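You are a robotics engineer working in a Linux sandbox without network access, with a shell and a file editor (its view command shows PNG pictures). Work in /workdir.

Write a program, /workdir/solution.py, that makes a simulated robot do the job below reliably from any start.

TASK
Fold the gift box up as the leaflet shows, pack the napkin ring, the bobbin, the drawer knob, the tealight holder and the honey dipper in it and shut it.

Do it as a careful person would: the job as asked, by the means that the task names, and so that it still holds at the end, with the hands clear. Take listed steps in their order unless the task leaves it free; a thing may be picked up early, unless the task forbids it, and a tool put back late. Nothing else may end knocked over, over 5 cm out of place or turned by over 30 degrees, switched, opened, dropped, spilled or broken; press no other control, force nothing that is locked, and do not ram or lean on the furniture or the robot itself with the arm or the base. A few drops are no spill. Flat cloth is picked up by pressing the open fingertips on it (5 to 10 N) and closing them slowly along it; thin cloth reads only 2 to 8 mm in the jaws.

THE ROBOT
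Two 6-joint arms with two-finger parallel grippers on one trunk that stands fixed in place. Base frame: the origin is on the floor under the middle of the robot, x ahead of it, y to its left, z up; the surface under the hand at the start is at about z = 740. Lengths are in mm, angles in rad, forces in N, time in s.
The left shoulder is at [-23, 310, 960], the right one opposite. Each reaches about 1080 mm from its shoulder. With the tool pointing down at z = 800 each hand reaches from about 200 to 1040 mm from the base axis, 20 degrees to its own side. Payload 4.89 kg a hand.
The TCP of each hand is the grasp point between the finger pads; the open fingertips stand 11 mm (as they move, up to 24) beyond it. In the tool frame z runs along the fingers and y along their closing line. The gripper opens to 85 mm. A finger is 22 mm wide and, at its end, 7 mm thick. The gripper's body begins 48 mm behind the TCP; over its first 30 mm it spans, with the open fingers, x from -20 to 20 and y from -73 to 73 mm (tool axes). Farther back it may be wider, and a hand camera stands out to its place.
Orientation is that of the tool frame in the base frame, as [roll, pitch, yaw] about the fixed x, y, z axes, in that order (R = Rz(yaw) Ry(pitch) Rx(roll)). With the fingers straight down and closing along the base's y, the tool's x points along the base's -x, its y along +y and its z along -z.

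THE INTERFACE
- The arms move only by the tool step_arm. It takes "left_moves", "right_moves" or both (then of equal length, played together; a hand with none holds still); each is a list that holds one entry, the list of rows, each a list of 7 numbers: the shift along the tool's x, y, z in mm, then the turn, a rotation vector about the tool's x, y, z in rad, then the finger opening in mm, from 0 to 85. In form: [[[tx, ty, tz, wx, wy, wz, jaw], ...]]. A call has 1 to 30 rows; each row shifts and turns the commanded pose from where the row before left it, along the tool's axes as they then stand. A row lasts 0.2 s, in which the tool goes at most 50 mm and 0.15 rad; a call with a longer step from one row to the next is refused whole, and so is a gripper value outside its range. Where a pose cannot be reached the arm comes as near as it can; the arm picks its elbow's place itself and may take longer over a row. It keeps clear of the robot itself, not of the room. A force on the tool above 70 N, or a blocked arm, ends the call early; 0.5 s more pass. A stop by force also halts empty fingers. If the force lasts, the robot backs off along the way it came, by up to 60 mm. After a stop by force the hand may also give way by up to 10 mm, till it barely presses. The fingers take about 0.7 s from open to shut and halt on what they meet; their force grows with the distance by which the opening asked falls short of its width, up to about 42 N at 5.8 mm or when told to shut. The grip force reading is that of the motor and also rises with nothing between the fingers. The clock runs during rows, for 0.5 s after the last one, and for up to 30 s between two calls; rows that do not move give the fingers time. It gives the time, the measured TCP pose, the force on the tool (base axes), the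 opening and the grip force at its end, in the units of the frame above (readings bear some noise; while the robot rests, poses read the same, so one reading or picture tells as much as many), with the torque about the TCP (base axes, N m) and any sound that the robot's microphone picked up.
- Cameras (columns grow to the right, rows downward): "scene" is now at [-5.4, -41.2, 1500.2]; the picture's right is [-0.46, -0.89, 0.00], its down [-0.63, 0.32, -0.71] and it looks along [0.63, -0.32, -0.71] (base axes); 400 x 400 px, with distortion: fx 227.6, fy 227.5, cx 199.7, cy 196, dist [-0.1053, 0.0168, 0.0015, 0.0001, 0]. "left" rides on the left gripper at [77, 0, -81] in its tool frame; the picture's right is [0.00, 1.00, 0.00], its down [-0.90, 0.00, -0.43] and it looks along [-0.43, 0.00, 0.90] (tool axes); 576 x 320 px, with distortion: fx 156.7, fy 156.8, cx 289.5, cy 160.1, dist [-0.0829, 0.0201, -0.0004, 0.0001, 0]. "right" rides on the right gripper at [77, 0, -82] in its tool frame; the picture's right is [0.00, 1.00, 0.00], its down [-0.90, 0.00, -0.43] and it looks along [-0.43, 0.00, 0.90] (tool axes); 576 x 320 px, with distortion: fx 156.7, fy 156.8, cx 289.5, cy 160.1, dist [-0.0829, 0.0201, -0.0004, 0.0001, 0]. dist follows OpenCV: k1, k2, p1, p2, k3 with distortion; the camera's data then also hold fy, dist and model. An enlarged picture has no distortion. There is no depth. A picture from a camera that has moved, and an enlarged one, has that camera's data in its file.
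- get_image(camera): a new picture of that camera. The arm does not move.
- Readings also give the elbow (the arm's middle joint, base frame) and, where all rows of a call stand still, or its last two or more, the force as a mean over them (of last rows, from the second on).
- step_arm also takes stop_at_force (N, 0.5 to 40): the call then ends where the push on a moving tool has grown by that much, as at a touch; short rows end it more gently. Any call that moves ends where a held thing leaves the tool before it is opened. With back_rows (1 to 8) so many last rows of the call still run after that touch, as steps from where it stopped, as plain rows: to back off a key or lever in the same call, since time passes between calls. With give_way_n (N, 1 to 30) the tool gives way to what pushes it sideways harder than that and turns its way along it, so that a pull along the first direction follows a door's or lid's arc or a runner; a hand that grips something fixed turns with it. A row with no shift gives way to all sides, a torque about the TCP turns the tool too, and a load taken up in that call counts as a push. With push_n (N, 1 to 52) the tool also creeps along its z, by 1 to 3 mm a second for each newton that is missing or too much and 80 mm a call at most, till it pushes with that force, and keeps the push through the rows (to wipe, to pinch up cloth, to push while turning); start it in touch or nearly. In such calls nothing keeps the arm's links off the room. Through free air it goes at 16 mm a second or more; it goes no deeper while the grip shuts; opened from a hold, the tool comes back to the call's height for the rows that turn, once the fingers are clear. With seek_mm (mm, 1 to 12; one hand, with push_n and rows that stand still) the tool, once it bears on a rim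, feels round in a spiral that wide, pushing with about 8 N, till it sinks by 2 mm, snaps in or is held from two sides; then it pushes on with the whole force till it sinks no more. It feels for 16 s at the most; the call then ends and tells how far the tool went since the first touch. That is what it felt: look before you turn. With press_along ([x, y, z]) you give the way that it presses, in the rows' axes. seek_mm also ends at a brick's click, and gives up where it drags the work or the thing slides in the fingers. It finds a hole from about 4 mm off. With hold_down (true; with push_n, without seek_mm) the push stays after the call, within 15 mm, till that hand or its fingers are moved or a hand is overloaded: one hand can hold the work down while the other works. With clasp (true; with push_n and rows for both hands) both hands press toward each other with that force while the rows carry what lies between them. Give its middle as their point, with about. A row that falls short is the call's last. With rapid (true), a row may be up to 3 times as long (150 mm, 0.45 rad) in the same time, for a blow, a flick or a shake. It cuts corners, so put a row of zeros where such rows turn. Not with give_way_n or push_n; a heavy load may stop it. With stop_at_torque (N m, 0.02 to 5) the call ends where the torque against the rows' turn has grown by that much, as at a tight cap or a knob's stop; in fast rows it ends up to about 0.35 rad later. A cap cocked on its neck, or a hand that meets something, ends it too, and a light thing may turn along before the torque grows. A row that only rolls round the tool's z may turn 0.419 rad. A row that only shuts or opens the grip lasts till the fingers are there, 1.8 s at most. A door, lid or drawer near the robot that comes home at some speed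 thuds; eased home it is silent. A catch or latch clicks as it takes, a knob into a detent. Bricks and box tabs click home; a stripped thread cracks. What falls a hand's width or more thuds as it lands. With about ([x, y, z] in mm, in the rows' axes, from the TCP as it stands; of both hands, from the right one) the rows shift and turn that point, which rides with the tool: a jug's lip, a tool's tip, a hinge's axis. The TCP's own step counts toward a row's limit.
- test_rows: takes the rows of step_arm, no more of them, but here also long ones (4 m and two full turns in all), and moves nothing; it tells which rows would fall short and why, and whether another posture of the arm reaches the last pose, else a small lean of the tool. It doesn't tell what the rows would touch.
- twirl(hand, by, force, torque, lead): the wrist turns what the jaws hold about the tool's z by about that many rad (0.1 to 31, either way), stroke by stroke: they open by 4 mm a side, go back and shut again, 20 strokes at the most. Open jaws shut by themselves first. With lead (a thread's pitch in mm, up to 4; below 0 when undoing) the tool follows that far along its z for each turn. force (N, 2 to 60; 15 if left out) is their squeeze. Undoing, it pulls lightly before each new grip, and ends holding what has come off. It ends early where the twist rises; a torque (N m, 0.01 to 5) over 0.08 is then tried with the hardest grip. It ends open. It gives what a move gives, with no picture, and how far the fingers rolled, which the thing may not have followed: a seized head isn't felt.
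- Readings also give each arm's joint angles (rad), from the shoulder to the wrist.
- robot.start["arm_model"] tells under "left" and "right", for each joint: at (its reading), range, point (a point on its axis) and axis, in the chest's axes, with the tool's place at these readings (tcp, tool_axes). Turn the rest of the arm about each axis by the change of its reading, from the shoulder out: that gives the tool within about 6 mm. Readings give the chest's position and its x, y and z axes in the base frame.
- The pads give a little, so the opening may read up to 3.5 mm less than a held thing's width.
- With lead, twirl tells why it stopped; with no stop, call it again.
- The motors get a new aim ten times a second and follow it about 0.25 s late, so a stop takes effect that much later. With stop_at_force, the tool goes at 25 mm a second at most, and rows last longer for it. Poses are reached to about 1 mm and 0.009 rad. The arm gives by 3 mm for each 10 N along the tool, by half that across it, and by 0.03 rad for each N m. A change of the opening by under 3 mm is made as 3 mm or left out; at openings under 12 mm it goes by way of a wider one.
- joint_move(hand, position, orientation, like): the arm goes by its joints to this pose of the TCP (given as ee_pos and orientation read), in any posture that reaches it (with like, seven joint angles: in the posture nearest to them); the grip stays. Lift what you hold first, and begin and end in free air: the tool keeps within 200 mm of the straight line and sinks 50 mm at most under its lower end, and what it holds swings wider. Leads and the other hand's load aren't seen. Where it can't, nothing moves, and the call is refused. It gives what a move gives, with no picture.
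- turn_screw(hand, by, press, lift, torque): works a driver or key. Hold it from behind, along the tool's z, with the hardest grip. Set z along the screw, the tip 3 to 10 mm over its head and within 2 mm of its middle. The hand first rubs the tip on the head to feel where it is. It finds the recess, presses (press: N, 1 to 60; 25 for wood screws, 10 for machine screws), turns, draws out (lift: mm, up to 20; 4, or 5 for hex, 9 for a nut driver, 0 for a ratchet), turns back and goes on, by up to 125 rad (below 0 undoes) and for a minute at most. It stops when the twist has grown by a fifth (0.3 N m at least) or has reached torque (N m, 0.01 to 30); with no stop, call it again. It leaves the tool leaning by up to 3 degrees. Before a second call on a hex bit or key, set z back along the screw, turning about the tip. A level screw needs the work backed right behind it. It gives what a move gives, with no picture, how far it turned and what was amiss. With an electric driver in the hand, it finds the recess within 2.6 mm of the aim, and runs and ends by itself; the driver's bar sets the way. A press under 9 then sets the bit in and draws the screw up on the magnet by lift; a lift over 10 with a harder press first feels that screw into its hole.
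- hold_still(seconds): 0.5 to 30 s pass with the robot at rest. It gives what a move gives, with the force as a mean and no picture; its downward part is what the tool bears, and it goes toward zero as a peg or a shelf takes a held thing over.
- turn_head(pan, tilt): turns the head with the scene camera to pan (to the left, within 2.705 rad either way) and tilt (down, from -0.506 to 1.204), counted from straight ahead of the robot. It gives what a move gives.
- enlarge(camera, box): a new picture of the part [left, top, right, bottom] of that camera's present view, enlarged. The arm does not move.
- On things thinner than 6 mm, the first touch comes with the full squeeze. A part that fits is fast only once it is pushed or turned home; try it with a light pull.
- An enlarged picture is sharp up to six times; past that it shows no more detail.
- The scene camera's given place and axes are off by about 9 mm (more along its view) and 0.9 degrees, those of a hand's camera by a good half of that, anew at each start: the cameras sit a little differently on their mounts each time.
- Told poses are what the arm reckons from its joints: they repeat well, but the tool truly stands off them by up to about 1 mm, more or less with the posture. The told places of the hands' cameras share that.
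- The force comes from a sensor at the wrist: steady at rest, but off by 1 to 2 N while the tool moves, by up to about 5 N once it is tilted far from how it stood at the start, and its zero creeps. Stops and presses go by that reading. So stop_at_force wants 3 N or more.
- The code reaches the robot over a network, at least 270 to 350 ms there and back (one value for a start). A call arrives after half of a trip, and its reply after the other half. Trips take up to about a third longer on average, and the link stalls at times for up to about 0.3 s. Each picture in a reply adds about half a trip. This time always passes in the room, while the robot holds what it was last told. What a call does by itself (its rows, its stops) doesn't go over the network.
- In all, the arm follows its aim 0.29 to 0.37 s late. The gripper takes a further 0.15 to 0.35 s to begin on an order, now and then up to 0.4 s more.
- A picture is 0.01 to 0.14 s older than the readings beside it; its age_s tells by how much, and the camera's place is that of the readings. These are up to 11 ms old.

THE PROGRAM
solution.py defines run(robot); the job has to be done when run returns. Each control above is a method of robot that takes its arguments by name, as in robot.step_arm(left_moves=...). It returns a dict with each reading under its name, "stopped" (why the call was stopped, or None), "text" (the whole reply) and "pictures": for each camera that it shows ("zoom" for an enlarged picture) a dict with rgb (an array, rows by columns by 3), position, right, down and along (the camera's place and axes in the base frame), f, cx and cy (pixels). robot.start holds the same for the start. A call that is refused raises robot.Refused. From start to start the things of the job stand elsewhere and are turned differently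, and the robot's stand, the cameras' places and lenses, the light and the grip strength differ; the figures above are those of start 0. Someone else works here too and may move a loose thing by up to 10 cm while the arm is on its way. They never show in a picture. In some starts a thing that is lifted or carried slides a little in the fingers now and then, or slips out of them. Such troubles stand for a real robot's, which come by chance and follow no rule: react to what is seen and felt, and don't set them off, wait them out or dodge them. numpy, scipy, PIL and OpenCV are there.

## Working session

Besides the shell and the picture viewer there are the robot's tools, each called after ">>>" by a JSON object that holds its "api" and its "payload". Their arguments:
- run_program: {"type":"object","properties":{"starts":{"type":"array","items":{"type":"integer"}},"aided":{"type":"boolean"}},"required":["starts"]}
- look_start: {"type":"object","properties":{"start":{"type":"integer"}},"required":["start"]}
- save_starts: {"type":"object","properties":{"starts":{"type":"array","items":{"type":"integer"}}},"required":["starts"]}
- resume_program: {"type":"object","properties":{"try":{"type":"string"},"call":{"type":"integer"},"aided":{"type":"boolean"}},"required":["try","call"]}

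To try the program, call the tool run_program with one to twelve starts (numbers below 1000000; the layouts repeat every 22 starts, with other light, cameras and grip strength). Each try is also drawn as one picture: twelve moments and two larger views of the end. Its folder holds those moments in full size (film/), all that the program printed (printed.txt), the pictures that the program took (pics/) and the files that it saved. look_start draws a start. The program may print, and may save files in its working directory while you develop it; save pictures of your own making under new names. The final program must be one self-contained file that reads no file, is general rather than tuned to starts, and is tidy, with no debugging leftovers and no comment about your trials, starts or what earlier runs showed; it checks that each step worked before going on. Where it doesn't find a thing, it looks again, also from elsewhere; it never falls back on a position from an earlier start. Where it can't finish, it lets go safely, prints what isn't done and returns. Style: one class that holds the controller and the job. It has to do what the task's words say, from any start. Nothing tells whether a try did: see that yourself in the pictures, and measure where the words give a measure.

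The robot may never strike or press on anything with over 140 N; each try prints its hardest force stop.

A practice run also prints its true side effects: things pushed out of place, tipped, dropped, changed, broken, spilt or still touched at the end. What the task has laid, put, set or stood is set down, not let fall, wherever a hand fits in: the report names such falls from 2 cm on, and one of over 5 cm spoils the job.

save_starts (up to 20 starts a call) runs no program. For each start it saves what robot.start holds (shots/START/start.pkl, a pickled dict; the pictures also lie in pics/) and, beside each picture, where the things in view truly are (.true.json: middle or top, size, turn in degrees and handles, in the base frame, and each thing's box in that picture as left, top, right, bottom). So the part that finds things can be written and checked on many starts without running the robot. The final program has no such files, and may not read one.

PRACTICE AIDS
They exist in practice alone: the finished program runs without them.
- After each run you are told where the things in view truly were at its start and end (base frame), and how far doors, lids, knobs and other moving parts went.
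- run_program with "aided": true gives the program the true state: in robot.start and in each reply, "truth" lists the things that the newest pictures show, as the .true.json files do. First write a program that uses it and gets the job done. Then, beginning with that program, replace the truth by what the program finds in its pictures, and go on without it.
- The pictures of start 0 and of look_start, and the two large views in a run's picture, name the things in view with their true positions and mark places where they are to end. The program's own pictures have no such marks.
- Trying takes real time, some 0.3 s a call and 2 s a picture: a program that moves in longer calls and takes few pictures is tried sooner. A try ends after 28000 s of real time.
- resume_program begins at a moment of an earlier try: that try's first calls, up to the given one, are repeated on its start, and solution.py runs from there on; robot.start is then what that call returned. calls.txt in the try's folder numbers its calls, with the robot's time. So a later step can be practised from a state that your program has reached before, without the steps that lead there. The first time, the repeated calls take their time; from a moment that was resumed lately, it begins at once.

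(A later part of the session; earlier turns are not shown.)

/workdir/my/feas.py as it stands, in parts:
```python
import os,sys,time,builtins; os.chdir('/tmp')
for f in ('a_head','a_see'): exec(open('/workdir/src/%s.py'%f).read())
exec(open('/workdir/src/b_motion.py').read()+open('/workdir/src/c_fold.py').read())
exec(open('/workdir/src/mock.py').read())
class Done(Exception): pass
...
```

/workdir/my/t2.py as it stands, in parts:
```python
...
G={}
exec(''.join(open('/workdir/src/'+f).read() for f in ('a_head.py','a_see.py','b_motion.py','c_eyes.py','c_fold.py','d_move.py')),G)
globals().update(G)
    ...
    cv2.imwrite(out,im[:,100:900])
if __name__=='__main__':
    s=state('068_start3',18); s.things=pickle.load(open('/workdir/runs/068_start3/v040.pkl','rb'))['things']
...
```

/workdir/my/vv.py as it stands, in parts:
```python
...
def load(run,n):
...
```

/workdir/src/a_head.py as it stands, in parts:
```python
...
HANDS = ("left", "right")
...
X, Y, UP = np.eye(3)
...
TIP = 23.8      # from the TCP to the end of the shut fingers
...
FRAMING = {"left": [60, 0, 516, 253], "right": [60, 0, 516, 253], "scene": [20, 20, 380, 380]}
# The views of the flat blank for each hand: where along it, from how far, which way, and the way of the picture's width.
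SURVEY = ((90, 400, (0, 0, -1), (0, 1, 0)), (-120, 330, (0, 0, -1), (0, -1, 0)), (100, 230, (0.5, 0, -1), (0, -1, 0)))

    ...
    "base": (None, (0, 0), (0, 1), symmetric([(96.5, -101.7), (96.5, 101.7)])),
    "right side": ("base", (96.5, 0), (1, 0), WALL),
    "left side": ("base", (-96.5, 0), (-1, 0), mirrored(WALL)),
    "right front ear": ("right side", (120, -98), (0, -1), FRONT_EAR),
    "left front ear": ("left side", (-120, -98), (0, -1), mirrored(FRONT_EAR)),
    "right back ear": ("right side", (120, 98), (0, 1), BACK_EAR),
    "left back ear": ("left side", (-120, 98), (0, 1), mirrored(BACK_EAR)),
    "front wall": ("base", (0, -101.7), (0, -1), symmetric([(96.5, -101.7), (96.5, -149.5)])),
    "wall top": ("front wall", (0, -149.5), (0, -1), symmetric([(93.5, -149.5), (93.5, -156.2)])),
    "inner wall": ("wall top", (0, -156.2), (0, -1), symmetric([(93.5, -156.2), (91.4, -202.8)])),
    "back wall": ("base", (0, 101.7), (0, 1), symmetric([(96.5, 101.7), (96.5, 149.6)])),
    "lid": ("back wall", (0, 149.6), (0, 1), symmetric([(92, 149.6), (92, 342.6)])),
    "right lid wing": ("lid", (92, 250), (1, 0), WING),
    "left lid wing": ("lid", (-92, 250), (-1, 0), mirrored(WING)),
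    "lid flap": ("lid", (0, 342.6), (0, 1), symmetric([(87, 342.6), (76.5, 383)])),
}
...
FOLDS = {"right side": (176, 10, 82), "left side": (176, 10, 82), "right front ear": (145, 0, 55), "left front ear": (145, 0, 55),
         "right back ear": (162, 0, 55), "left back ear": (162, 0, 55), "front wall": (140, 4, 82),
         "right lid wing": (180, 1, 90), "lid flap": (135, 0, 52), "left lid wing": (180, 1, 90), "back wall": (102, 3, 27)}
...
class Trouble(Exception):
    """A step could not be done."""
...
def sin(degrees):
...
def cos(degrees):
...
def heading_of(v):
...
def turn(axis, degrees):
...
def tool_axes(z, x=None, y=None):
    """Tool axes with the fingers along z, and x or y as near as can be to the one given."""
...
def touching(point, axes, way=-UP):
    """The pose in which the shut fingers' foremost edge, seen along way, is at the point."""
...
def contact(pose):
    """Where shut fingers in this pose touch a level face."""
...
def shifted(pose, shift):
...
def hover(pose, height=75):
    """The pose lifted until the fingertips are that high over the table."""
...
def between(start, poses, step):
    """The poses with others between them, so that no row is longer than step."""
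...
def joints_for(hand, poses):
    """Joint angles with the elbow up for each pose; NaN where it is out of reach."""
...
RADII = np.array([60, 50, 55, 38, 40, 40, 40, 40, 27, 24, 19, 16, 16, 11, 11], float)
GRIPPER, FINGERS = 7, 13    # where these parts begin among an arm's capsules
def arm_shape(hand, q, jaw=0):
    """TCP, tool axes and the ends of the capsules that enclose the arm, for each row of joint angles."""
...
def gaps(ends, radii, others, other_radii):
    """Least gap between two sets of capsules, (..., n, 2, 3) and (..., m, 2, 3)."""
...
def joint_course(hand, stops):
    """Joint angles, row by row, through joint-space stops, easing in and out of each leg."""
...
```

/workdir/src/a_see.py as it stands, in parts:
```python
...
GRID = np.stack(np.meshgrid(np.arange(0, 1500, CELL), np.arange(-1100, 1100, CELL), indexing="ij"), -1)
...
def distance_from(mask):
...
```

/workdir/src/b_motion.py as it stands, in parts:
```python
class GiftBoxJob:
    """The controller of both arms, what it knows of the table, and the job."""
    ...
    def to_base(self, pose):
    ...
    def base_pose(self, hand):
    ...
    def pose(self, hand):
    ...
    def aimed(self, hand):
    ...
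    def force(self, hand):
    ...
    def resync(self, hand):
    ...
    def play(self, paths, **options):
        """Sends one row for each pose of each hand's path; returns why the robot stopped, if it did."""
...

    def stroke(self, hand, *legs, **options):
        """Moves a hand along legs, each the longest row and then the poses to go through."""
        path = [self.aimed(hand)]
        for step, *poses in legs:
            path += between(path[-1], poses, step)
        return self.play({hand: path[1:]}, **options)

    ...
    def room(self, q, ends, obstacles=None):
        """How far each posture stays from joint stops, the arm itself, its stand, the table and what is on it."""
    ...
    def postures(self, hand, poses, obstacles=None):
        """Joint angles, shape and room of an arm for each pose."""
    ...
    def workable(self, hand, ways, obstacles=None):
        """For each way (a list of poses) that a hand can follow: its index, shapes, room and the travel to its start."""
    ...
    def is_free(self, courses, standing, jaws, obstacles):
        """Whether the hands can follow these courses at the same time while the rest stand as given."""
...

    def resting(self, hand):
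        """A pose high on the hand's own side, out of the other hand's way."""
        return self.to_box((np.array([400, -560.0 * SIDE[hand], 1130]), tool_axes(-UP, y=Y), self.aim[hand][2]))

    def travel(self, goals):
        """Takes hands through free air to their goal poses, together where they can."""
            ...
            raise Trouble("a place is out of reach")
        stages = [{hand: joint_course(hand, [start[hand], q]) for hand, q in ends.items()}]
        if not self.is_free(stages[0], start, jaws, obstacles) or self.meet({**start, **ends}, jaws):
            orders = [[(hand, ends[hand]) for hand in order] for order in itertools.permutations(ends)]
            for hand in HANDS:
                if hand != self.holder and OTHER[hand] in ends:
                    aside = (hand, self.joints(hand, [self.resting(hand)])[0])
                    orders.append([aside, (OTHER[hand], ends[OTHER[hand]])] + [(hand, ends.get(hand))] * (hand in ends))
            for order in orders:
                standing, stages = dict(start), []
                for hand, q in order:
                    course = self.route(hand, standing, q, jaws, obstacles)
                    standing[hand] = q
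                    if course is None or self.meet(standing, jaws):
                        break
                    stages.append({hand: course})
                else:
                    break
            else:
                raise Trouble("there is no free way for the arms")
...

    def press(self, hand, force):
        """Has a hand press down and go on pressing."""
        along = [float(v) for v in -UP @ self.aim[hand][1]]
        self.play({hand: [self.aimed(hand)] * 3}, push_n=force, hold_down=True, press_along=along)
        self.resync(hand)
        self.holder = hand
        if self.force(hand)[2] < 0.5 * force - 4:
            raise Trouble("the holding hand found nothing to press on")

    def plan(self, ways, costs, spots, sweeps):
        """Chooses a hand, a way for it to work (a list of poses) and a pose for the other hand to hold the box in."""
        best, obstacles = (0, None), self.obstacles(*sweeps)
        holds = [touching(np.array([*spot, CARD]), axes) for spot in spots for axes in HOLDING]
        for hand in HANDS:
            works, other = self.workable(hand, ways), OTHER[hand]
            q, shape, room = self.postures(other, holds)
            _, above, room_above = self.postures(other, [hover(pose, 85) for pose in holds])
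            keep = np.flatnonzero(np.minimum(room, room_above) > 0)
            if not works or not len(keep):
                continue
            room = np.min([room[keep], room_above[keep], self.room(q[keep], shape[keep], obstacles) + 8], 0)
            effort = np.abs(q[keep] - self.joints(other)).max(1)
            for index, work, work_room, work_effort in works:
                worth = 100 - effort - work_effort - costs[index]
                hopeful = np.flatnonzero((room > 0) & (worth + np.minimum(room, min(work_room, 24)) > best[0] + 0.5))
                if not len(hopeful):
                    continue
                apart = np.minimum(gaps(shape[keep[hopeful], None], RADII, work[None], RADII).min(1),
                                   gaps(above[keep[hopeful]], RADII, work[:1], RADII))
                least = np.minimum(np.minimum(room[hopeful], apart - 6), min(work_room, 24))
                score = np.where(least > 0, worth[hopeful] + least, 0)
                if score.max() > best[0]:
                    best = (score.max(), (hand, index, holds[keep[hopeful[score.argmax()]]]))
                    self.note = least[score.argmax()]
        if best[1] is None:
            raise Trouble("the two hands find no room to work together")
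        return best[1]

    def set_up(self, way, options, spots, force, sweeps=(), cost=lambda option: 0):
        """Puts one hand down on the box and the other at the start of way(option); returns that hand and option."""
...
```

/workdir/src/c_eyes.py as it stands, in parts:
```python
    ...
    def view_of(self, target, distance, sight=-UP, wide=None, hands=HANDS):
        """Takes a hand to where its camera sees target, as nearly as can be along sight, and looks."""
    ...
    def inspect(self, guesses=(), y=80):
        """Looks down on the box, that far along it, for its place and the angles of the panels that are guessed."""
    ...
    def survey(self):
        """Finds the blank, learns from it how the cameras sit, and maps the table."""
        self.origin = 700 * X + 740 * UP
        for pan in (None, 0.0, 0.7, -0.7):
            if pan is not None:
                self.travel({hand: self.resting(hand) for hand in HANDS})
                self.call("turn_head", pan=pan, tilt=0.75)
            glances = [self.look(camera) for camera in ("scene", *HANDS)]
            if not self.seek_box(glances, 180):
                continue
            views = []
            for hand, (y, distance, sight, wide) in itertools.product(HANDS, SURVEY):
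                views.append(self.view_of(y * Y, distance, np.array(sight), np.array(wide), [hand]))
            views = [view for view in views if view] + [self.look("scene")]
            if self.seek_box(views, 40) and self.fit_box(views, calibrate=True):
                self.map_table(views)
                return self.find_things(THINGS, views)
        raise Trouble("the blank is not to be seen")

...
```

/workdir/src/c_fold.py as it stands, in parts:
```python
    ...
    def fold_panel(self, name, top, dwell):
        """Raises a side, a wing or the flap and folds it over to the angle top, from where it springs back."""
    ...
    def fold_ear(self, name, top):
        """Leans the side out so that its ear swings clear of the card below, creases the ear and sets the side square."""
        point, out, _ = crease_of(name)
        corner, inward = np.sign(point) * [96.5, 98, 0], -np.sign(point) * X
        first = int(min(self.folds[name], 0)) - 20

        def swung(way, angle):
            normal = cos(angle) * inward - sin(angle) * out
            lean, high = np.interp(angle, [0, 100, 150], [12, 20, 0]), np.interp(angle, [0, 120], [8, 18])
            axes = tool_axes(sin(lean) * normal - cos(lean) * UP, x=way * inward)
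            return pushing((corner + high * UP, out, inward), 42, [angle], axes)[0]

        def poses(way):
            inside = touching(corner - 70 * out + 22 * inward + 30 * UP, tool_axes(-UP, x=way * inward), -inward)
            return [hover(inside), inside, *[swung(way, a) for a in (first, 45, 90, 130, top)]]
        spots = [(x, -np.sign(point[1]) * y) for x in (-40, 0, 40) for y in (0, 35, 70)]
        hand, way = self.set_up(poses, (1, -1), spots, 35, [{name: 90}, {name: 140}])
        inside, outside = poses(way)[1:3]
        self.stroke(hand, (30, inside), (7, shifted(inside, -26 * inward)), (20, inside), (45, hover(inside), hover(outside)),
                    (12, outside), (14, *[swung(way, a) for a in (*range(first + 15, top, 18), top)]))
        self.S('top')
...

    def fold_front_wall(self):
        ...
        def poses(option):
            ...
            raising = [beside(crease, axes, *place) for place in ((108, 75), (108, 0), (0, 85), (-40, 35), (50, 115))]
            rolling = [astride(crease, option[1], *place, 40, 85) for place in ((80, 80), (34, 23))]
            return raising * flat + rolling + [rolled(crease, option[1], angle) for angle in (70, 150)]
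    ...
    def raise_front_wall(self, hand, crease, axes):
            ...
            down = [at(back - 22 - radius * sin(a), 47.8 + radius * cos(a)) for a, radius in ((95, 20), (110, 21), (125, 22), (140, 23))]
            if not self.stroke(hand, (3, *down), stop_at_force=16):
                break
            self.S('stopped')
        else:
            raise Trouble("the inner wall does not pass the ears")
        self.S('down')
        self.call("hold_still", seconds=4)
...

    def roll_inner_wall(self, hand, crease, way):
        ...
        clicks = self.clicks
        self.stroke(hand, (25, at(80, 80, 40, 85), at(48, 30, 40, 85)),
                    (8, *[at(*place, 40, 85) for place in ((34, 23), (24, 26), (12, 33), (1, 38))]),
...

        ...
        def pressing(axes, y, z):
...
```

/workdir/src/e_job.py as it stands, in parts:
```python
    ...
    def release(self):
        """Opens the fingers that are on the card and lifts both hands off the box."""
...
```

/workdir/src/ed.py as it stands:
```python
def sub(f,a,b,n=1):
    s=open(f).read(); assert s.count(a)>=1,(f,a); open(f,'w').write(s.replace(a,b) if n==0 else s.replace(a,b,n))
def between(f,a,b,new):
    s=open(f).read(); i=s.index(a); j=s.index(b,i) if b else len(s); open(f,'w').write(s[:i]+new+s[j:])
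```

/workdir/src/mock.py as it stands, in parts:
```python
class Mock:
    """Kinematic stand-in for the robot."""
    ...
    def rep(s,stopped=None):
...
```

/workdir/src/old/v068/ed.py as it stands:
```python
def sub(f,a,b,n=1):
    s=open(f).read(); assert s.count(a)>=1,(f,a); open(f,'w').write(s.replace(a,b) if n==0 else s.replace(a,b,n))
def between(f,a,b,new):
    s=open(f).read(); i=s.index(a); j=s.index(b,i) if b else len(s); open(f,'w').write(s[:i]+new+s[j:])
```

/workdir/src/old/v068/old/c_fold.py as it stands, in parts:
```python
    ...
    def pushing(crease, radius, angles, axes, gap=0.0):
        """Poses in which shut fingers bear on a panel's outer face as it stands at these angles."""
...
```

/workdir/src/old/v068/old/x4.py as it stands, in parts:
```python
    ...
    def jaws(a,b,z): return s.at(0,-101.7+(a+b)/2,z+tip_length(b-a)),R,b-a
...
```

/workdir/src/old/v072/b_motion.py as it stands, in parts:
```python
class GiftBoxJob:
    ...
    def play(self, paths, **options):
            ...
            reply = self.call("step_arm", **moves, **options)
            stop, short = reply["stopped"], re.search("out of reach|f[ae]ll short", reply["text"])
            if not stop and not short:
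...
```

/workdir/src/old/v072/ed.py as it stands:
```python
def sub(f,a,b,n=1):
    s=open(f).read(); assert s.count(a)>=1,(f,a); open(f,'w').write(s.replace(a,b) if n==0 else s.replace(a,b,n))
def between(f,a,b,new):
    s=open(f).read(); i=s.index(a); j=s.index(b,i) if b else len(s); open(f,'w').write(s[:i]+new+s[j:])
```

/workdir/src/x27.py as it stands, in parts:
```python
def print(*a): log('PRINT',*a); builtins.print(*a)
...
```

```bash
cd /workdir/src; cp old/v072/b_motion.py .; python3 - <<'EOF'
from ed import *
between('b_motion.py','''            stop, short = reply["stopped"], re.search(''','''    def stroke(''','''            stop = reply["stopped"] or ""
            short = re.search(r"row (\\d+): [^;]*; short by ([\\d.]+) mm and ([\\d.]+) rad", reply["text"])
            if not stop and not short:
                first += 30
                continue
            for hand in paths:
                self.resync(hand)
            if "passed its limit" in stop or "blocked" in stop:
                raise Trouble("a hand ran into something")
            if short and (float(short[2]) > 15 or float(short[3]) > 0.12):
                raise Trouble("a hand could not reach its place")
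            if "left the tool" in stop and not options.get("rapid"):
                first += int(re.search(r"row (\\d+)", stop)[1]) - 1
            elif short and "force" not in stop:
                first = 1 + min(range(first + int(short[1]) - 1, min(first + 30, length)),
                                key=lambda k: sum(np.linalg.norm(path[k][0] - self.pose(hand)[0]) for hand, path in paths.items()))
            else:
                return stop
            for hand, path in paths.items():
                lead = between(self.aimed(hand), path[first:first + 1], 12)[:-1]
                if lead:
                    self.play({hand: lead})
        return None

''')
between('b_motion.py','''    def press(self''','''    def plan(''','''    def press(self, hand, force):
        """Has a hand press down and go on pressing."""
        along = [float(v) for v in -UP @ self.aim[hand][1]]
        for _ in range(3):
            self.play({hand: [self.aimed(hand)] * 4}, push_n=force, hold_down=True, press_along=along)
            self.resync(hand)
            self.holder = hand
            if self.force(hand)[2] > 0.5 * force - 3:
                return
        raise Trouble("the holding hand found nothing to press on")

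''')
sub('c_fold.py','''            if not self.stroke(hand, (3, *down), stop_at_force=16):
                break
            self.S('stopped')
        else:
            raise Trouble("the inner wall does not pass the ears")
''','''            self.stroke(hand, (3, *down), stop_at_force=26)
            if self.pose(hand)[0][2] < 45 + TIP:
                break
            self.S('stopped')
''')
sub('a_head.py','''SURVEY = ((90, 400, (0, 0, -1), (0, 1, 0)), (-120, 330, (0, 0, -1), (0, -1, 0)), (100, 230, (0.5, 0, -1), (0, -1, 0)))''',
'''SURVEY = (((-120, 330), 380, (0, 0, -1), (0, 1, 0)), ((0, 90), 400, (0, 0, -1), (0, 1, 0)),
          ((0, -120), 330, (0, 0, -1), (0, -1, 0)), ((0, 100), 230, (0.5, 0, -1), (0, -1, 0)))''')
sub('a_head.py','where along it, from how far','where on it, from how far')
sub('c_eyes.py','''            for hand, (y, distance, sight, wide) in itertools.product(HANDS, SURVEY):
                views.append(self.view_of(y * Y, distance,''','''            for hand, (place, distance, sight, wide) in itertools.product(HANDS, SURVEY):
                views.append(self.view_of(np.r_[place, 0], distance,''')
EOF
grep -n "def is_free" -A62 b_motion.py | head -5
cat > /workdir/my/dry.py <<'EOF'
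"""Dry run of the whole fold on a kinematic stand-in."""
import os,sys,time,builtins,traceback; os.chdir('/tmp')
exec(''.join(open('/workdir/src/%s.py'%f).read() for f in ('a_head','a_see','b_motion','c_eyes','c_fold','d_move','e_job')))
exec(open('/workdir/src/mock.py').read())
class M(Mock):
    def hold_still(s,seconds): s.t+=seconds; return s.rep()
    def step_arm(s,left_moves=None,right_moves=None,**k):
        n=len((left_moves or right_moves)[0]); t=s.t
        for i in range(n):
            r=Mock.step_arm(s,left_moves and [left_moves[0][i:i+1]],right_moves and [right_moves[0][i:i+1]],**k)
            sh=[arm_shape(h,joints_for(h,[s.p[h]]),s.p[h][2])[2] for h in HANDS]
            s.worst=min(s.worst,gaps(sh[0],RADII,sh[1],RADII)[0])
            if r['stopped']: break
        s.t=t+.2*n+.9; return r
class F(GiftBoxJob):
    def S(s,*a): pass
    def look(s,c): return {'camera':c}
    def fit_box(s,*a,**k): return True
    def scan_fold(s,v,n): return s.folds[n]
    def prise(s,hand,crease,width,axes,push):
        at=functools.partial(beside,crease,axes); s.stroke(hand,(30,at(width+7,12),at(width+4,1))); return crease
    def roll_inner_wall(s,*a):
        st=s.stroke
        def stroke(*a,**k):
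            if len(a[1])==3 and a[1][0]==1.5: s.clicks+=2
            return st(*a,**k)
        s.stroke=stroke
        try: return super().roll_inner_wall(*a)
        finally: del s.stroke
def feas(h0,off,x,y,yaw,steps=None):
    s=F(M()); E=turn(UP,h0); s.edge=(E[:,0],off); s.origin=E@[off+x,y,740]; s.axes=turn(UP,h0+yaw)
    G=GRID@E[:2,:2]-[off,0]; m=(G[...,0]>400)&(G[...,1]>-330)&(G[...,1]<110); s.clutter=distance_from(m)-distance_from(~m)
    S=[(k,lambda n=n:s.fold_panel(n,176,0),{n:95}) for k,n in (('RS','right side'),('LS','left side'))]
    S+=[(k,lambda n=n:s.fold_ear(n,FOLDS[n][0]),{n:80}) for k,n in (('RF','right front ear'),('LF','left front ear'),('RB','right back ear'),('LB','left back ear'))]
    S+=[('FW',s.fold_front_wall,{'front wall':90,'wall top':90,'inner wall':90})]
    S+=[(k,lambda n=n,t=t:s.fold_panel(n,t,0),{n:a}) for k,n,t,a in (('RW','right lid wing',180,95),('FL','lid flap',135,63),('LW','left lid wing',180,95))]
    S+=[('UP',s.raise_lid,{'back wall':34}),('SH',s.shut_lid,{}),('END',lambda:(s.release(),s.travel({h:s.resting(h) for h in HANDS})),{})]
    o=[]; s.inspect()
    for k,f,u in S:
        if steps is None or k in steps:
            s.robot.worst=99; s.note=0; t=time.process_time()
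            try: f(); o.append('%s%2.0f/%2.0f'%(k,s.note,s.robot.worst)+('(%.0fs)'%(time.process_time()-t) if time.process_time()-t>4 else ''))
            except (Trouble,AssertionError) as e:
                o.append('%s%2.0f[%s]'%(k,s.note,str(e)[:22])); s.holder=None
                for h in HANDS: s.robot.p[h]=list(s.to_base(s.resting(h)))
                s.reading=s.robot.rep(); s.aim={h:s.base_pose(h) for h in HANDS}
        s.folds.update(u)
    return ' '.join(o)
if __name__=='__main__':
    for a in eval(sys.argv[1]):
        t=time.time(); print(a,feas(*a),'%.0fs'%(time.time()-t),flush=True)
EOF
cd /workdir/my; python3 dry.py "[(45,520,113,-250,-11),(45,622,98,-249,4),(45,622,88,-234,0),(45,520,88,-234,0),(0,560,88,-135,0)]"; python3 - <<'EOF'
import pickle,glob,numpy as np
seen=set()
for f in sorted(glob.glob('/workdir/runs/0[67]*/s0[12]*.pkl')):
    r=f.split('/')[3]
    if r in seen: continue
    d=pickle.load(open(f,'rb'))
    if d['edge'] is None: continue
    seen.add(r); print(r,round(np.degrees(np.arctan2(d['edge'][0][1],d['edge'][0][0])),1),d['edge'][1],end=' | ')
EOF
```

```text
160:    def is_free(self, courses, standing, jaws, obstacles):
161-        """Whether the hands can follow these courses at the same time while the rest stand as given."""
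162-        length = max(map(len, courses.values()))
163-        shapes, least = {}, []
164-        for hand in HANDS:
(45, 520, 113, -250, -11) RS24/61 LS24/32 RF24[there is no free way f] LF24/32 RB24/45 LB24/33 FW24/40 RW24/43 FL24/54 LW24/19 UP24/29 SH 0/12 END 0/99 10s
(45, 622, 98, -249, 4) RS24/36 LS24/32 RF24/31 LF 7[there is no free way f] RB24/45 LB21/26 FW 0[the two hands find no ] RW24/34 FL24/51 LW22/28 UP24/29 SH 0/50 END 0/99 7s
(45, 622, 88, -234, 0) RS24/36 LS24/32 RF24/31 LF 1[there is no free way f] RB24/45 LB20/26 FW24/13(9s) RW24/34 FL24/51 LW24/28 UP24/29 SH 0/39 END 0/99 16s
(45, 520, 88, -234, 0) RS24/56 LS24/32 RF24/31 LF24/41 RB24/45 LB24/30 FW24[('right', array([ 0.48] RW24/41 FL24/54 LW24/28 UP24/45 SH 0/12 END 0/99 10s
(0, 560, 88, -135, 0) RS24/37 LS24/44 RF24/45 LF24/33 RB24/45 LB24/30 FW24/40 RW24/41 FL24/96 LW24/20 UP18/22 SH 0/ 4 END 0/99 13s
062_start1 45.0 622.0 | 062_start16 45.0 520.0 | 062_start4 0.0 472.0 | 063_start16 45.0 520.0 | 063_start4 0.0 472.0 | 064_start16 45.0 520.0 | 064_start4 0.5 468.0 | 068_start0 1.5 460.0 | 068_start10 45.0 572.0 | 068_start19 1.5 460.0 | 068_start3 45.0 520.0 | 072_start1 45.0 622.0 | 072_start10 45.0 572.0 | 072_start19 1.5 460.0 | 072_start2 45.0 520.0 | 072_start3 45.0 520.0 | 072_start5 45.0 572.0 | 
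```

```bash
cd /workdir/src; python3 - <<'EOF'
from ed import *
between('b_motion.py','''    def is_free(''','''    def resting(''','''    def is_free(self, courses, standing, jaws, obstacles, margin=34):
        """Whether the hands can follow these courses at the same time while the rest stand as given."""
        length = max(map(len, courses.values()))
        shapes, least = {}, []
        for hand in HANDS:
            q = np.vstack([standing[hand], *courses.get(hand, [])])
            q = np.column_stack([np.interp(np.arange(0, length + 0.1, 1 / 3), range(len(q)), c) for c in q.T])
            shapes[hand] = arm_shape(hand, q, jaws[hand])[2]
            if hand in courses:
                tips = shapes[hand][:, FINGERS:, 0, 2].min(1) - self.origin[2] - 45
                least.append((np.minimum(self.room(q, shapes[hand], obstacles), tips), min(14, 0.7 * margin)))
        least.append((gaps(shapes["left"], RADII, shapes["right"], RADII), margin))
        return all(room.min() >= min(wanted, room[0] - 2, room[-1] - 2) for room, wanted in least)

    def route(self, hand, standing, goal, jaws, obstacles, margin):
        """A free course for one hand: straight, by way of one other posture, or backing off at both ends."""
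        start = standing[hand]
        middle = (start + goal) / 2
        ways = [[start, goal]]
        detours = [np.array([pan, -back, 0.3 * back, -0.7 * back, 0, 0]) for back in (0.2, 0.45, 0.8) for pan in (0, -0.3, -0.7, 0.3)]
        ways += [[start, np.r_[(middle + detour)[:5], blend[5]], goal] for detour in detours for blend in (middle, start, goal)]
        backs = [np.array([pan, -back, 1.6 * back, 0.6 * back, 0, 0]) for back in (0.15, 0.4) for pan in (0, -0.25)] + detours[:4]
        ways += [way for back in backs for way in ([start, goal + back, goal], [start, start + back, goal], [start, start + back, goal + back, goal])]
        for way in ways:
            course = joint_course(hand, way)
            if self.is_free({hand: course}, standing, jaws, obstacles, margin):
                return course
        return None

''')
sub('b_motion.py','''            for order in orders:
                standing''','''            for margin, order in itertools.product((34, 12), orders):
                standing''')
sub('b_motion.py','''self.route(hand, standing, q, jaws, obstacles)''','''self.route(hand, standing, q, jaws, obstacles, margin)''')
EOF
cd /workdir/my; python3 dry.py "[(45,520,113,-250,-11),(45,622,98,-249,4),(45,622,88,-234,0)]" & cd /workdir/my; python3 dry.py "[(45,622,88,y,0) for y in (-200,-270,-300,-330)]"; wait
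```

```text
(45, 520, 113, -250, -11) RS24/61 LS24/32 RF24/31 LF24/32 RB24/45 LB24/33 FW24/40 RW24/43 FL24/54 LW24/19 UP24/29 SH 0/12 END 0/99 10s
(45, 622, 98, -249, 4) RS24/36 LS24/32 RF24/31 LF 7/ 6 RB24/45 LB21/26 FW 0[the two hands find no ] RW24/34 FL24/51 LW22/28 UP24/29 SH 0/50 END 0/99 8s
(45, 622, 88, -200, 0) RS24/38 LS24/32 RF24/31 LF 0[the two hands find no ] RB24/45 LB20/26 FW23/10(13s) RW24/34 FL24/51 LW24/30 UP24/29 SH 0/39 END 0/99 20s
(45, 622, 88, -234, 0) RS24/36 LS24/32 RF24/31 LF 1/ 3 RB24/45 LB20/26 FW24/ 4 RW24/34 FL24/51 LW24/28 UP24/29 SH 0/39 END 0/99 10s
(45, 622, 88, -270, 0) RS24/36 LS24/32 RF24/31 LF 4[there is no free way f] RB24/45 LB20/26 FW 0[the two hands find no ] RW24/34 FL24/51 LW24/28 UP24/29 SH 0/39 END 0/99 8s
(45, 622, 88, -300, 0) RS24/36 LS24/32 RF24/31 LF 1/ 3 RB24/45 LB20/26 FW 0[the two hands find no ] RW24/34 FL24/51 LW24/28 UP24/43 SH 0/50 END 0/99 8s
(45, 622, 88, -330, 0) RS24/36 LS24/32 RF 3[('left', array([0.0772] LF 5/ 7 RB24/45 LB20/26 FW 0[the two hands find no ] RW24/34 FL24/51 LW24/31 UP24/32 SH 0/50 END 0/99 8s
```

```bash
cd /workdir/my; cat > t7.py <<'EOF'
exec(open('/workdir/my/dry.py').read().split("if __name__")[0])
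np.set_printoptions(precision=2,suppress=True,linewidth=200)
def plan(s,ways,costs,spots,sweeps):
    obstacles=s.obstacles(*sweeps)
    for hand in HANDS:
        print(hand,[(i,round(r)) for i,_,r,_ in s.workable(hand,ways)])
        for w in ways:
            q,sh,r=s.postures(hand,w); print('   ',r.round(),q[:,2].round(2),q[:,5].round(1))
    r=GiftBoxJob.plan(s,ways,costs,spots,sweeps); z=r[2][1][:,2]; print(r[:2],contact(r[2]),heading_of(-z)%360,np.degrees(np.arccos(-z[2])),s.note); return r
F.plan=plan
for a in eval(sys.argv[1]): print(a,feas(*a,steps=sys.argv[2].split(',')))
EOF
python3 t7.py "[(45,622,98,-249,4),(45,622,88,-234,0)]" FW,LF; python3 - <<'EOF'
import json,glob,pickle,numpy as np
for n in range(22):
    fs=glob.glob('/workdir/shots/%d/pics/*scene.true.json'%n)+glob.glob('/workdir/shots/%d/*scene.true.json'%n)
    if not fs: print(n,'-'); continue
    T=json.load(open(fs[0])); T=T if isinstance(T,list) else T.get('things',T)
    g=[t for t in T if t['name']=='gift box']
    print(n,[(np.round(t['centre']),round(t['yaw'])) for t in g],[t['name'] for t in T if not t['name'].startswith('gift') ][5:])
EOF
```

```text
left [(0, 64), (1, 64)]
    [84. 84. 71. 67. 64. 81. 84.] [1.75 1.78 1.66 1.36 1.2  1.48 1.62] [-2.3 -2.3 -2.  -2.1 -2.1 -2.2 -2.2]
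    [84. 84. 71. 67. 64. 81. 84.] [1.75 1.78 1.66 1.36 1.2  1.48 1.62] [0.9 0.9 1.1 1.1 1.  0.9 0.9]
right []
    [  7.  19.  71.  67. -99. -99. -99.] [0.17 0.29 1.09 0.78  nan  nan  nan] [3.  3.  2.9 2.8 2.8 2.9 2.9]
    [  7.  19.  71.  67. -99. -99. -99.] [0.17 0.29 1.09 0.78  nan  nan  nan] [-0.2 -0.2 -0.3 -0.3 -0.3 -0.2 -0.2]
('left', 1) [-40.  70.   3.] 119.99999999999999 44.999999999999986 12.987365697470487
left []
    [ 84.  72.  84.  84.  84. -99.  52.  62.  83.] [0.96 1.01 1.38 1.54 1.17  nan 0.62 0.72 1.64] [-0.6 -0.6 -0.7 -0.7 -0.6  1.1  1.1  1.1  0.8]
    [ 84.  72.  84.  84.  84. -99.  52.  62.  83.] [0.96 1.01 1.38 1.54 1.17  nan 0.62 0.72 1.64] [-0.6 -0.6 -0.7 -0.7 -0.6 -2.  -2.  -2.  -2.3]
    [ 84.  72.  84.  84.  84. -99.  52.  62.  83.] [0.96 1.01 1.38 1.54 1.17  nan 0.62 0.72 1.64] [2.5 2.5 2.5 2.4 2.5 1.1 1.1 1.1 0.8]
    [ 84.  72.  84.  84.  84. -99.  52.  62.  83.] [0.96 1.01 1.38 1.54 1.17  nan 0.62 0.72 1.64] [ 2.5  2.5  2.5  2.4  2.5 -2.  -2.  -2.  -2.3]
right []
    [-99. -99. -99. -99. -99. -99. -99. -99. -99.] [nan nan nan nan nan nan nan nan nan] [ 1.2  1.2  1.3  1.4  1.3 -0.5 -0.5 -0.5 -0.2]
    [-99. -99. -99. -99. -99. -99. -99. -99. -99.] [nan nan nan nan nan nan nan nan nan] [1.2 1.2 1.3 1.4 1.3 2.6 2.7 2.7 3. ]
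    [-99. -99. -99. -99. -99. -99. -99. -99. -99.] [nan nan nan nan nan nan nan nan nan] [-1.9 -1.9 -1.8 -1.8 -1.8 -0.5 -0.5 -0.5 -0.2]
    [-99. -99. -99. -99. -99. -99. -99. -99. -99.] [nan nan nan nan nan nan nan nan nan] [-1.9 -1.9 -1.8 -1.8 -1.8  2.6  2.7  2.7  3. ]
(45, 622, 98, -249, 4) LF13[there is no free way f] FW 0[the two hands find no ]
left [(0, 64), (1, 64)]
    [84. 84. 71. 67. 64. 81. 84.] [1.82 1.85 1.77 1.47 1.31 1.57 1.7 ] [-2.3 -2.3 -2.1 -2.1 -2.2 -2.3 -2.3]
    [84. 84. 71. 67. 64. 81. 84.] [1.82 1.85 1.77 1.47 1.31 1.57 1.7 ] [0.8 0.8 1.  1.  1.  0.9 0.9]
right []
    [-10. -10.  40.  53.  22. -99.  12.] [0.36 0.43 1.17 0.93 0.32  nan 0.34] [3.1 3.1 3.  2.9 2.9 3.  3. ]
    [ 26.  33.  71.  67.  22. -99.  24.] [0.36 0.43 1.17 0.93 0.32  nan 0.34] [-0.1 -0.1 -0.2 -0.2 -0.3 -0.2 -0.1]
('left', 1) [-40.  70.   3.] 119.99999999999999 44.999999999999986 9.619830429782766
left [(0, 29), (1, 29), (2, 29)]
    [84. 72. 84. 84. 84. 29. 61. 63. 83.] [1.09 1.13 1.46 1.62 1.27 0.39 0.81 0.89 1.7 ] [-0.6 -0.6 -0.7 -0.8 -0.7  1.1  1.1  1.1  0.8]
    [84. 72. 84. 84. 84. 29. 61. 63. 83.] [1.09 1.13 1.46 1.62 1.27 0.39 0.81 0.89 1.7 ] [-0.6 -0.6 -0.7 -0.8 -0.7 -2.  -2.1 -2.1 -2.4]
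    [84. 72. 84. 84. 84. 29. 61. 63. 83.] [1.09 1.13 1.46 1.62 1.27 0.39 0.81 0.89 1.7 ] [2.5 2.5 2.4 2.4 2.4 1.1 1.1 1.1 0.8]
    [84. 72. 84. 84. 84. 29. 61. 63. 83.] [1.09 1.13 1.46 1.62 1.27 0.39 0.81 0.89 1.7 ] [ 2.5  2.5  2.4  2.4  2.4 -2.  -2.1 -2.1 -2.4]
right []
    [-99. -99. -99. -99. -99. -99. -99. -99. -99.] [nan nan nan nan nan nan nan nan nan] [ 1.3  1.3  1.4  1.5  1.4 -0.4 -0.4 -0.4 -0.1]
    [-99. -99. -99. -99. -99. -99. -99. -99. -99.] [nan nan nan nan nan nan nan nan nan] [1.3 1.3 1.4 1.5 1.4 2.7 2.8 2.8 3.1]
    [-99. -99. -99. -99. -99. -99. -99. -99. -99.] [nan nan nan nan nan nan nan nan nan] [-1.8 -1.8 -1.7 -1.7 -1.8 -0.4 -0.4 -0.4 -0.1]
    [-99. -99. -99. -99. -99. -99. -99. -99. -99.] [nan nan nan nan nan nan nan nan nan] [-1.8 -1.8 -1.7 -1.7 -1.8  2.7  2.8  2.8  3.1]
('left', 0) [ 0. 75.  3.] 140.0 34.999999999999986 24.0
(45, 622, 88, -234, 0) LF10[there is no free way f] FW24/29
0 [(array([ 631., -224.,  742.]), 11)] []
1 [(array([645., 525., 742.]), 90)] []
2 [(array([690., 434., 742.]), 58)] []
3 [(array([753., 306., 741.]), 39)] []
4 [(array([ 618., -180.,  741.]), 22)] []
5 [(array([699., 420., 742.]), 23)] []
6 [(array([801., 324., 741.]), 26)] []
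7 [(array([740., 289., 741.]), 36)] []
8 [(array([687., 411., 741.]), 38)] []
9 [(array([ 656., -215.,  742.]), -4)] []
10 [(array([576., 468., 742.]), 68)] []
11 [(array([638., 350., 741.]), 70)] []
12 [(array([692., 354., 741.]), 82)] []
13 [(array([781., 449., 741.]), 50)] []
14 [(array([633., 432., 741.]), 60)] []
15 [(array([ 572., -210.,  741.]), 2)] []
16 [(array([746., 207., 741.]), 53)] []
17 [(array([662., 376., 742.]), 51)] []
18 [(array([618., 467., 742.]), 20)] []
19 [(array([ 698., -213.,  741.]), -2)] []
20 [(array([651., 327., 741.]), 57)] []
21 [(array([703., 302., 741.]), 33)] []
```

```bash
cd /workdir/src; python3 - <<'EOF'
from ed import *
between('c_fold.py','''        def swung(way, angle):''','''        self.stroke(hand, (30, inside), (7, shifted(inside''','''        def swung(option, angle):
            normal = cos(angle) * inward - sin(angle) * out
            lean, high = np.interp(angle, [0, 100, 150], [12, 20, 0]), np.interp(angle, [0, 120], [8, 18])
            slant = turn(Y, -option[1] * np.interp(angle, [100, 150], [1, 0.5]))
            axes = slant @ tool_axes(sin(lean) * normal - cos(lean) * UP, x=option[0] * inward)
            return pushing((corner + high * UP, out, inward), 42, [angle], axes)[0]

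        def poses(option):
            axes = turn(Y, -option[1] / 2) @ tool_axes(-UP, x=option[0] * inward)
            inside = touching(corner - 70 * out + 22 * inward + 30 * UP + option[1] / 8 * X, axes, -inward)
            return [hover(inside), inside, *[swung(option, a) for a in (first, 45, 90, 130, top)]]
        spots = [(x, -np.sign(point[1]) * y) for x in (-40, 0, 40) for y in (0, 35, 70)]
        options = list(itertools.product((1, -1), (0, 12, 22)))    # which way round, and the slant toward the robot
        hand, way = self.set_up(poses, options, spots, 35, [{name: 90}, {name: 140}], lambda option: option[1] / 2.5)
        inside, outside = poses(way)[1:3]
''')
sub('c_fold.py','for place in ((80, 80), (34, 23))]','for place in ((52, 80), (48, 30))]')
sub('c_fold.py','at(80, 80, 40, 85)','at(52, 80, 40, 85)',0)
EOF
cd /workdir/my; python3 dry.py "[(45,622,98,-249,4),(45,622,88,-234,0),(45,622,96,-200,-3),(45,672,88,-200,0),(45,672,88,-150,0)]" & cd /workdir/my; python3 dry.py "[(45,520,88,y,0) for y in (-234,-200,-160)]+[(45,572,88,y,0) for y in (-234,-200,-160)]"; wait; cd /workdir/src; ./go.sh x27.py - "" survey
```

```text
(45, 622, 98, -249, 4) RS24/36 LS24/32 RF24/31 LF20/47 RB24/45 LB21/26 FW23/ 2 RW24/34 FL24/51 LW22/28 UP24/29 SH 0/50 END 0/99 9s
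(45, 520, 88, -234, 0) RS24/56 LS24/32 RF24/31 LF24/41 RB24/45 LB24/30 FW24/40 RW24/41 FL24/54 LW24/28 UP24/45 SH 0/12 END 0/99 12s
(45, 622, 88, -234, 0) RS24/36 LS24/32 RF24/31 LF24/47 RB24/45 LB20/26 FW24/ 4 RW24/34 FL24/51 LW24/28 UP24/29 SH 0/39 END 0/99 9s
(45, 520, 88, -200, 0) RS24/61 LS24/32 RF24/31 LF24/41 RB24/45 LB24/30 FW24/40 RW24/41 FL24/38 LW24/28 UP24/45 SH 0/12 END 0/99 11s
(45, 622, 96, -200, -3) RS24/38 LS24/32 RF24/31 LF24/47 RB24/45 LB20/26 FW21/ 5 RW24/34 FL24/51 LW24/30 UP24/29 SH 0/39 END 0/99 10s
(45, 520, 88, -160, 0) RS24/40 LS24/24 RF24/31 LF24/41 RB24/45 LB22/22 FW24/40 RW24/41 FL23/38 LW23/29 UP24/29 SH 0/12 END 0/99 12s
(45, 672, 88, -200, 0) RS24/36 LS24/32 RF24/31 LF19/45 RB21/59 LB 8/14 FW15/12 RW24/33 FL24/51 LW24/ 8 UP23/39 SH 0/50 END 0/99 8s
(45, 672, 88, -150, 0) RS24/38 LS24/24 RF18/25 LF 3/23 RB21/59 LB 8/14 FW14/ 9 RW24/33 FL24/51 LW24/29 UP23/75 SH 0/50 END 0/99 8s
(45, 572, 88, -234, 0) RS24/48 LS24/32 RF24/31 LF24/41 RB24/45 LB24/33 FW24/29 RW24/43 FL24/54 LW24/33 UP24/43 SH 0/39 END 0/99 11s
(45, 572, 88, -200, 0) RS24/56 LS24/32 RF24/31 LF24/41 RB24/45 LB24/33 FW24/22 RW24/43 FL24/54 LW24/34 UP24/43 SH 0/39 END 0/99 11s
(45, 572, 88, -160, 0) RS24/56 LS24/24 RF24/31 LF24/41 RB24/45 LB24/33 FW24/ 4 RW24/43 FL24/54 LW24/28 UP24/29 SH 0/39 END 0/99 11s
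```

```bash
cd /workdir/my; cat > t8.py <<'EOF'
exec(open('/workdir/my/dry.py').read().split("if __name__")[0])
def S(s,tag):
    if s.robot.worst<18: print('  ',tag,round(s.robot.worst))
    s.robot.worst=99
F.S=S
for a in eval(sys.argv[1]): print(a,feas(*a,steps=sys.argv[2].split(',')))
EOF
python3 t8.py "[(45,622,98,-249,4),(45,622,88,-234,0),(45,572,88,-160,0)]" LW,FW;  python3 t8.py "[(0,460,88,-135,0),(45,520,88,-234,0)]" SH
```

```text
(45, 622, 98, -249, 4) FW24/49 LW22/38
(45, 622, 88, -234, 0) FW24/39 LW24/48
(45, 572, 88, -160, 0) FW24/42 LW24/50
(0, 460, 88, -135, 0) SH 0/12
(45, 520, 88, -234, 0) SH 0/12
```

>>> {"api": "run_program", "payload": {"starts": [6,7,8,11,12,13,14,17,18,20,21,3], "aided": true}}

```text
start 6: the program ran to its end; ended at 50 s after 26 calls; force stops 0; side effects: none; picture: runs/073_start6/film.png
truly, at the start (base frame, mm): gift box middle [801.0, 324.0, 741.0], turned 26.0 degrees; napkin ring middle [886.0, 77.0, 751.0], turned -81.0 degrees; gift box inside top [801.0, 325.0, 743.0], turned 26.0 degrees; bobbin middle [988.0, 106.0, 752.0], turned -123.0 degrees; drawer knob middle [998.0, 261.0, 754.0], turned 143.0 degrees; tealight holder middle [948.0, 5.0, 751.0], turned -142.0 degrees; honey dipper middle [1083.0, 193.0, 751.0], turned -175.0 degrees; gift box left back ear middle [638.0, 384.0, 741.0], turned to 0.0 degrees (shut 90.0, open 0.0); gift box back wall middle [747.0, 437.0, 741.0], turned to -0.0 degrees (shut 90.0, open 0.0); gift box left lid wing middle [593.0, 500.0, 741.0], turned to 0.0 degrees (shut 90.0, open 0.0); gift box left side middle [693.0, 271.0, 741.0], turned to 0.0 degrees (shut 90.0, open 0.0); gift box lid middle [694.0, 545.0, 741.0], turned to 0.0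 degrees (shut 90.0, open 0.0); gift box right back ear middle [855.0, 489.0, 741.0], turned to 0.0 degrees (shut 90.0, open 0.0); gift box right lid wing middle [792.0, 597.0, 741.0], turned to 0.0 degrees (shut 90.0, open 0.0); gift box lid flap middle [643.0, 650.0, 741.0], turned to 0.0 degrees (shut 90.0, open 0.0); gift box right side middle [910.0, 377.0, 741.0], turned to -0.0 degrees (shut 90.0, open 0.0)
truly, at the end (base frame, mm): gift box middle [801.0, 324.0, 741.0], turned 26.0 degrees; napkin ring middle [886.0, 77.0, 751.0], turned -81.0 degrees; gift box inside top [801.0, 325.0, 743.0], turned 26.0 degrees; bobbin middle [988.0, 106.0, 752.0], turned -123.0 degrees; drawer knob middle [998.0, 261.0, 754.0], turned 143.0 degrees; tealight holder middle [948.0, 5.0, 751.0], turned -142.0 degrees; honey dipper middle [1083.0, 193.0, 751.0], turned -175.0 degrees; gift box left lid wing middle [593.0, 500.0, 741.0], turned to 0.0 degrees (shut 90.0, open 0.0)
truly, parts that move: gift box left back ear turns from 90 (shut) to 0 (open) degrees: 0 at the start, 0 to 0 on the way, 0 at the end; gift box back wall turns from 90 (shut) to 0 (open) degrees: -0 at the start, -0 to -0 on the way, -0 at the end; gift box left lid wing turns from 90 (shut) to 0 (open) degrees: 0 at the start, 0 to 0 on the way, 0 at the end; gift box left side turns from 90 (shut) to 0 (open) degrees: 0 at the start, 0 to 0 on the way, 0 at the end; gift box lid turns from 90 (shut) to 0 (open) degrees: 0 at the start, 0 to 0 on the way, 0 at the end; gift box right back ear turns from 90 (shut) to 0 (open) degrees: 0 at the start, 0 to 0 on the way, 0 at the end; gift box right lid wing turns from 90 (shut) to 0 (open) degrees: 0 at the start, 0 to 0 on the way, 0 at the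 end; gift box lid flap turns from 90 (shut) to 0 (open) degrees: 0 at the start, 0 to 0 on the way, 0 at the end
The box is folded, packed and shut.

start 7: the program ran to its end; ended at 47 s after 26 calls; force stops 0; side effects: none; picture: runs/073_start7/film.png
truly, at the start (base frame, mm): gift box middle [740.0, 289.0, 741.0], turned 36.0 degrees; napkin ring middle [1092.0, 231.0, 751.0], turned -107.0 degrees; gift box inside top [739.0, 291.0, 743.0], turned 36.0 degrees; bobbin middle [831.0, 19.0, 752.0], turned -10.0 degrees; drawer knob middle [944.0, 337.0, 752.0], turned 116.0 degrees; tealight holder middle [1019.0, 141.0, 751.0], turned -37.0 degrees; honey dipper middle [892.0, 152.0, 753.0], turned 145.0 degrees; gift box left back ear middle [569.0, 321.0, 741.0], turned to 0.0 degrees (shut 90.0, open 0.0); gift box left lid wing middle [504.0, 427.0, 741.0], turned to 0.0 degrees (shut 90.0, open 0.0); gift box back wall middle [666.0, 392.0, 741.0], turned to -0.0 degrees (shut 90.0, open 0.0); gift box lid middle [596.0, 489.0, 741.0], turned to 0.0 degrees (shut 90.0, open 0.0); gift box left side middle [642.0, 219.0, 741.0], turned to 0.0 degrees (shut 90.0, open 0.0); gift box left front ear middle [716.0, 116.0, 741.0], turned to -0.0 degrees (shut 90.0, open 0.0); gift box lid flap middle [528.0, 583.0, 741.0], turned to 0.0 degrees (shut 90.0, open 0.0); gift box right lid wing middle [684.0, 557.0, 741.0], turned to 0.0 degrees (shut 90.0, open 0.0); gift box right back ear middle [764.0, 461.0, 741.0], turned to 0.0 degrees (shut 90.0, open 0.0)
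truly, at the end (base frame, mm): gift box middle [740.0, 289.0, 741.0], turned 36.0 degrees; napkin ring middle [1092.0, 231.0, 751.0], turned -107.0 degrees; gift box inside top [739.0, 291.0, 743.0], turned 36.0 degrees; bobbin middle [831.0, 19.0, 752.0], turned -10.0 degrees; drawer knob middle [944.0, 337.0, 752.0], turned 116.0 degrees; tealight holder middle [1019.0, 141.0, 751.0], turned -37.0 degrees; honey dipper middle [892.0, 152.0, 753.0], turned 145.0 degrees; gift box lid flap middle [528.0, 583.0, 741.0], turned to 0.0 degrees (shut 90.0, open 0.0); gift box left lid wing middle [504.0, 427.0, 741.0], turned to 0.0 degrees (shut 90.0, open 0.0); gift box lid middle [596.0, 489.0, 741.0], turned to 0.0 degrees (shut 90.0, open 0.0)
truly, parts that move: gift box left back ear turns from 90 (shut) to 0 (open) degrees: 0 at the start, 0 to 0 on the way, 0 at the end; gift box left lid wing turns from 90 (shut) to 0 (open) degrees: 0 at the start, 0 to 0 on the way, 0 at the end; gift box back wall turns from 90 (shut) to 0 (open) degrees: -0 at the start, -0 to -0 on the way, -0 at the end; gift box lid turns from 90 (shut) to 0 (open) degrees: 0 at the start, 0 to 0 on the way, 0 at the end; gift box left side turns from 90 (shut) to 0 (open) degrees: 0 at the start, 0 to 0 on the way, 0 at the end; gift box left front ear turns from 90 (shut) to 0 (open) degrees: -0 at the start, -0 to -0 on the way, -0 at the end; gift box lid flap turns from 90 (shut) to 0 (open) degrees: 0 at the start, 0 to 0 on the way, 0 at the end; gift box right lid wing turns from 90 (shut) to 0 (open) degrees: 0 at the start, 0 to 0 on the way, 0 at the end
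The box is folded, packed and shut.

start 8: the program ran to its end; ended at 49 s after 26 calls; force stops 0; side effects: none; picture: runs/073_start8/film.png
truly, at the start (base frame, mm): gift box middle [687.0, 411.0, 741.0], turned 38.0 degrees; napkin ring middle [1005.0, 265.0, 751.0], turned -43.0 degrees; gift box inside top [686.0, 412.0, 743.0], turned 38.0 degrees; bobbin middle [922.0, 261.0, 752.0], turned -74.0 degrees; drawer knob middle [920.0, 74.0, 752.0], turned -161.0 degrees; tealight holder middle [815.0, 15.0, 751.0], turned -86.0 degrees; honey dipper middle [1084.0, 185.0, 751.0], turned 48.0 degrees; gift box left back ear middle [515.0, 437.0, 741.0], turned to 0.0 degrees (shut 90.0, open 0.0); gift box left side middle [591.0, 337.0, 741.0], turned to 0.0 degrees (shut 90.0, open 0.0); gift box left lid wing middle [447.0, 541.0, 741.0], turned to 0.0 degrees (shut 90.0, open 0.0); gift box back wall middle [610.0, 510.0, 741.0], turned to -0.0 degrees (shut 90.0, open 0.0); gift box left front ear middle [669.0, 236.0, 741.0], turned to -0.0 degrees (shut 90.0, open 0.0); gift box lid middle [537.0, 606.0, 741.0], turned to 0.0 degrees (shut 90.0, open 0.0); gift box front wall middle [764.0, 311.0, 741.0], turned to -0.0 degrees (shut 90.0, open 0.0); gift box right back ear middle [706.0, 583.0, 741.0], turned to 0.0 degrees (shut 90.0, open 0.0); gift box wall top middle [780.0, 289.0, 741.0], turned to 0.0 degrees (shut 90.0, open 0.0)
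truly, at the end (base frame, mm): gift box middle [687.0, 411.0, 741.0], turned 38.0 degrees; napkin ring middle [1005.0, 265.0, 751.0], turned -43.0 degrees; gift box inside top [686.0, 412.0, 743.0], turned 38.0 degrees; bobbin middle [922.0, 261.0, 752.0], turned -74.0 degrees; drawer knob middle [920.0, 74.0, 752.0], turned -161.0 degrees; tealight holder middle [815.0, 15.0, 751.0], turned -86.0 degrees; honey dipper middle [1084.0, 185.0, 751.0], turned 48.0 degrees; gift box left lid wing middle [447.0, 541.0, 741.0], turned to 0.0 degrees (shut 90.0, open 0.0); gift box lid middle [537.0, 606.0, 741.0], turned to 0.0 degrees (shut 90.0, open 0.0); gift box lid flap middle [466.0, 698.0, 741.0], turned to 0.0 degrees (shut 90.0, open 0.0); gift box left back ear middle [515.0, 437.0, 741.0], turned to 0.0 degrees (shut 90.0, open 0.0); gift box back wall middle [610.0, 510.0, 741.0], turned to -0.0 degrees (shut 90.0, open 0.0)
truly, parts that move: gift box left back ear turns from 90 (shut) to 0 (open) degrees: 0 at the start, 0 to 0 on the way, 0 at the end; gift box left side turns from 90 (shut) to 0 (open) degrees: 0 at the start, 0 to 0 on the way, 0 at the end; gift box left lid wing turns from 90 (shut) to 0 (open) degrees: 0 at the start, 0 to 0 on the way, 0 at the end; gift box back wall turns from 90 (shut) to 0 (open) degrees: -0 at the start, -0 to -0 on the way, -0 at the end; gift box left front ear turns from 90 (shut) to 0 (open) degrees: -0 at the start, -0 to -0 on the way, -0 at the end; gift box lid turns from 90 (shut) to 0 (open) degrees: 0 at the start, 0 to 0 on the way, 0 at the end; gift box front wall turns from 90 (shut) to 0 (open) degrees: -0 at the start, -0 to -0 on the way, -0 at the end; gift box right back ear turns from 90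 (shut) to 0 (open) degrees: 0 at the start, 0 to 0 on the way, 0 at the end
The box is folded, packed and shut.

start 11: the program ran to its end; ended at 48 s after 26 calls; force stops 0; side effects: none; picture: runs/073_start11/film.png
truly, at the start (base frame, mm): gift box middle [638.0, 350.0, 741.0], turned 70.0 degrees; napkin ring middle [820.0, 63.0, 751.0], turned -53.0 degrees; gift box inside top [636.0, 350.0, 743.0], turned 70.0 degrees; bobbin middle [1044.0, 350.0, 752.0], turned -20.0 degrees; drawer knob middle [915.0, 237.0, 752.0], turned -138.0 degrees; tealight holder middle [900.0, 130.0, 751.0], turned -2.0 degrees; honey dipper middle [934.0, 364.0, 751.0], turned -155.0 degrees; gift box back wall middle [520.0, 393.0, 741.0], turned to -0.0 degrees (shut 90.0, open 0.0); gift box lid middle [407.0, 434.0, 741.0], turned to 0.0 degrees (shut 90.0, open 0.0); gift box left back ear middle [479.0, 279.0, 741.0], turned to 0.0 degrees (shut 90.0, open 0.0); gift box left lid wing middle [366.0, 331.0, 741.0], turned to 0.0 degrees (shut 90.0, open 0.0); gift box right back ear middle [562.0, 506.0, 741.0], turned to 0.0 degrees (shut 90.0, open 0.0); gift box right lid wing middle [442.0, 539.0, 741.0], turned to 0.0 degrees (shut 90.0, open 0.0); gift box left side middle [597.0, 236.0, 741.0], turned to 0.0 degrees (shut 90.0, open 0.0); gift box lid flap middle [298.0, 474.0, 741.0], turned to 0.0 degrees (shut 90.0, open 0.0); gift box right side middle [679.0, 463.0, 741.0], turned to 0.0 degrees (shut 90.0, open 0.0)
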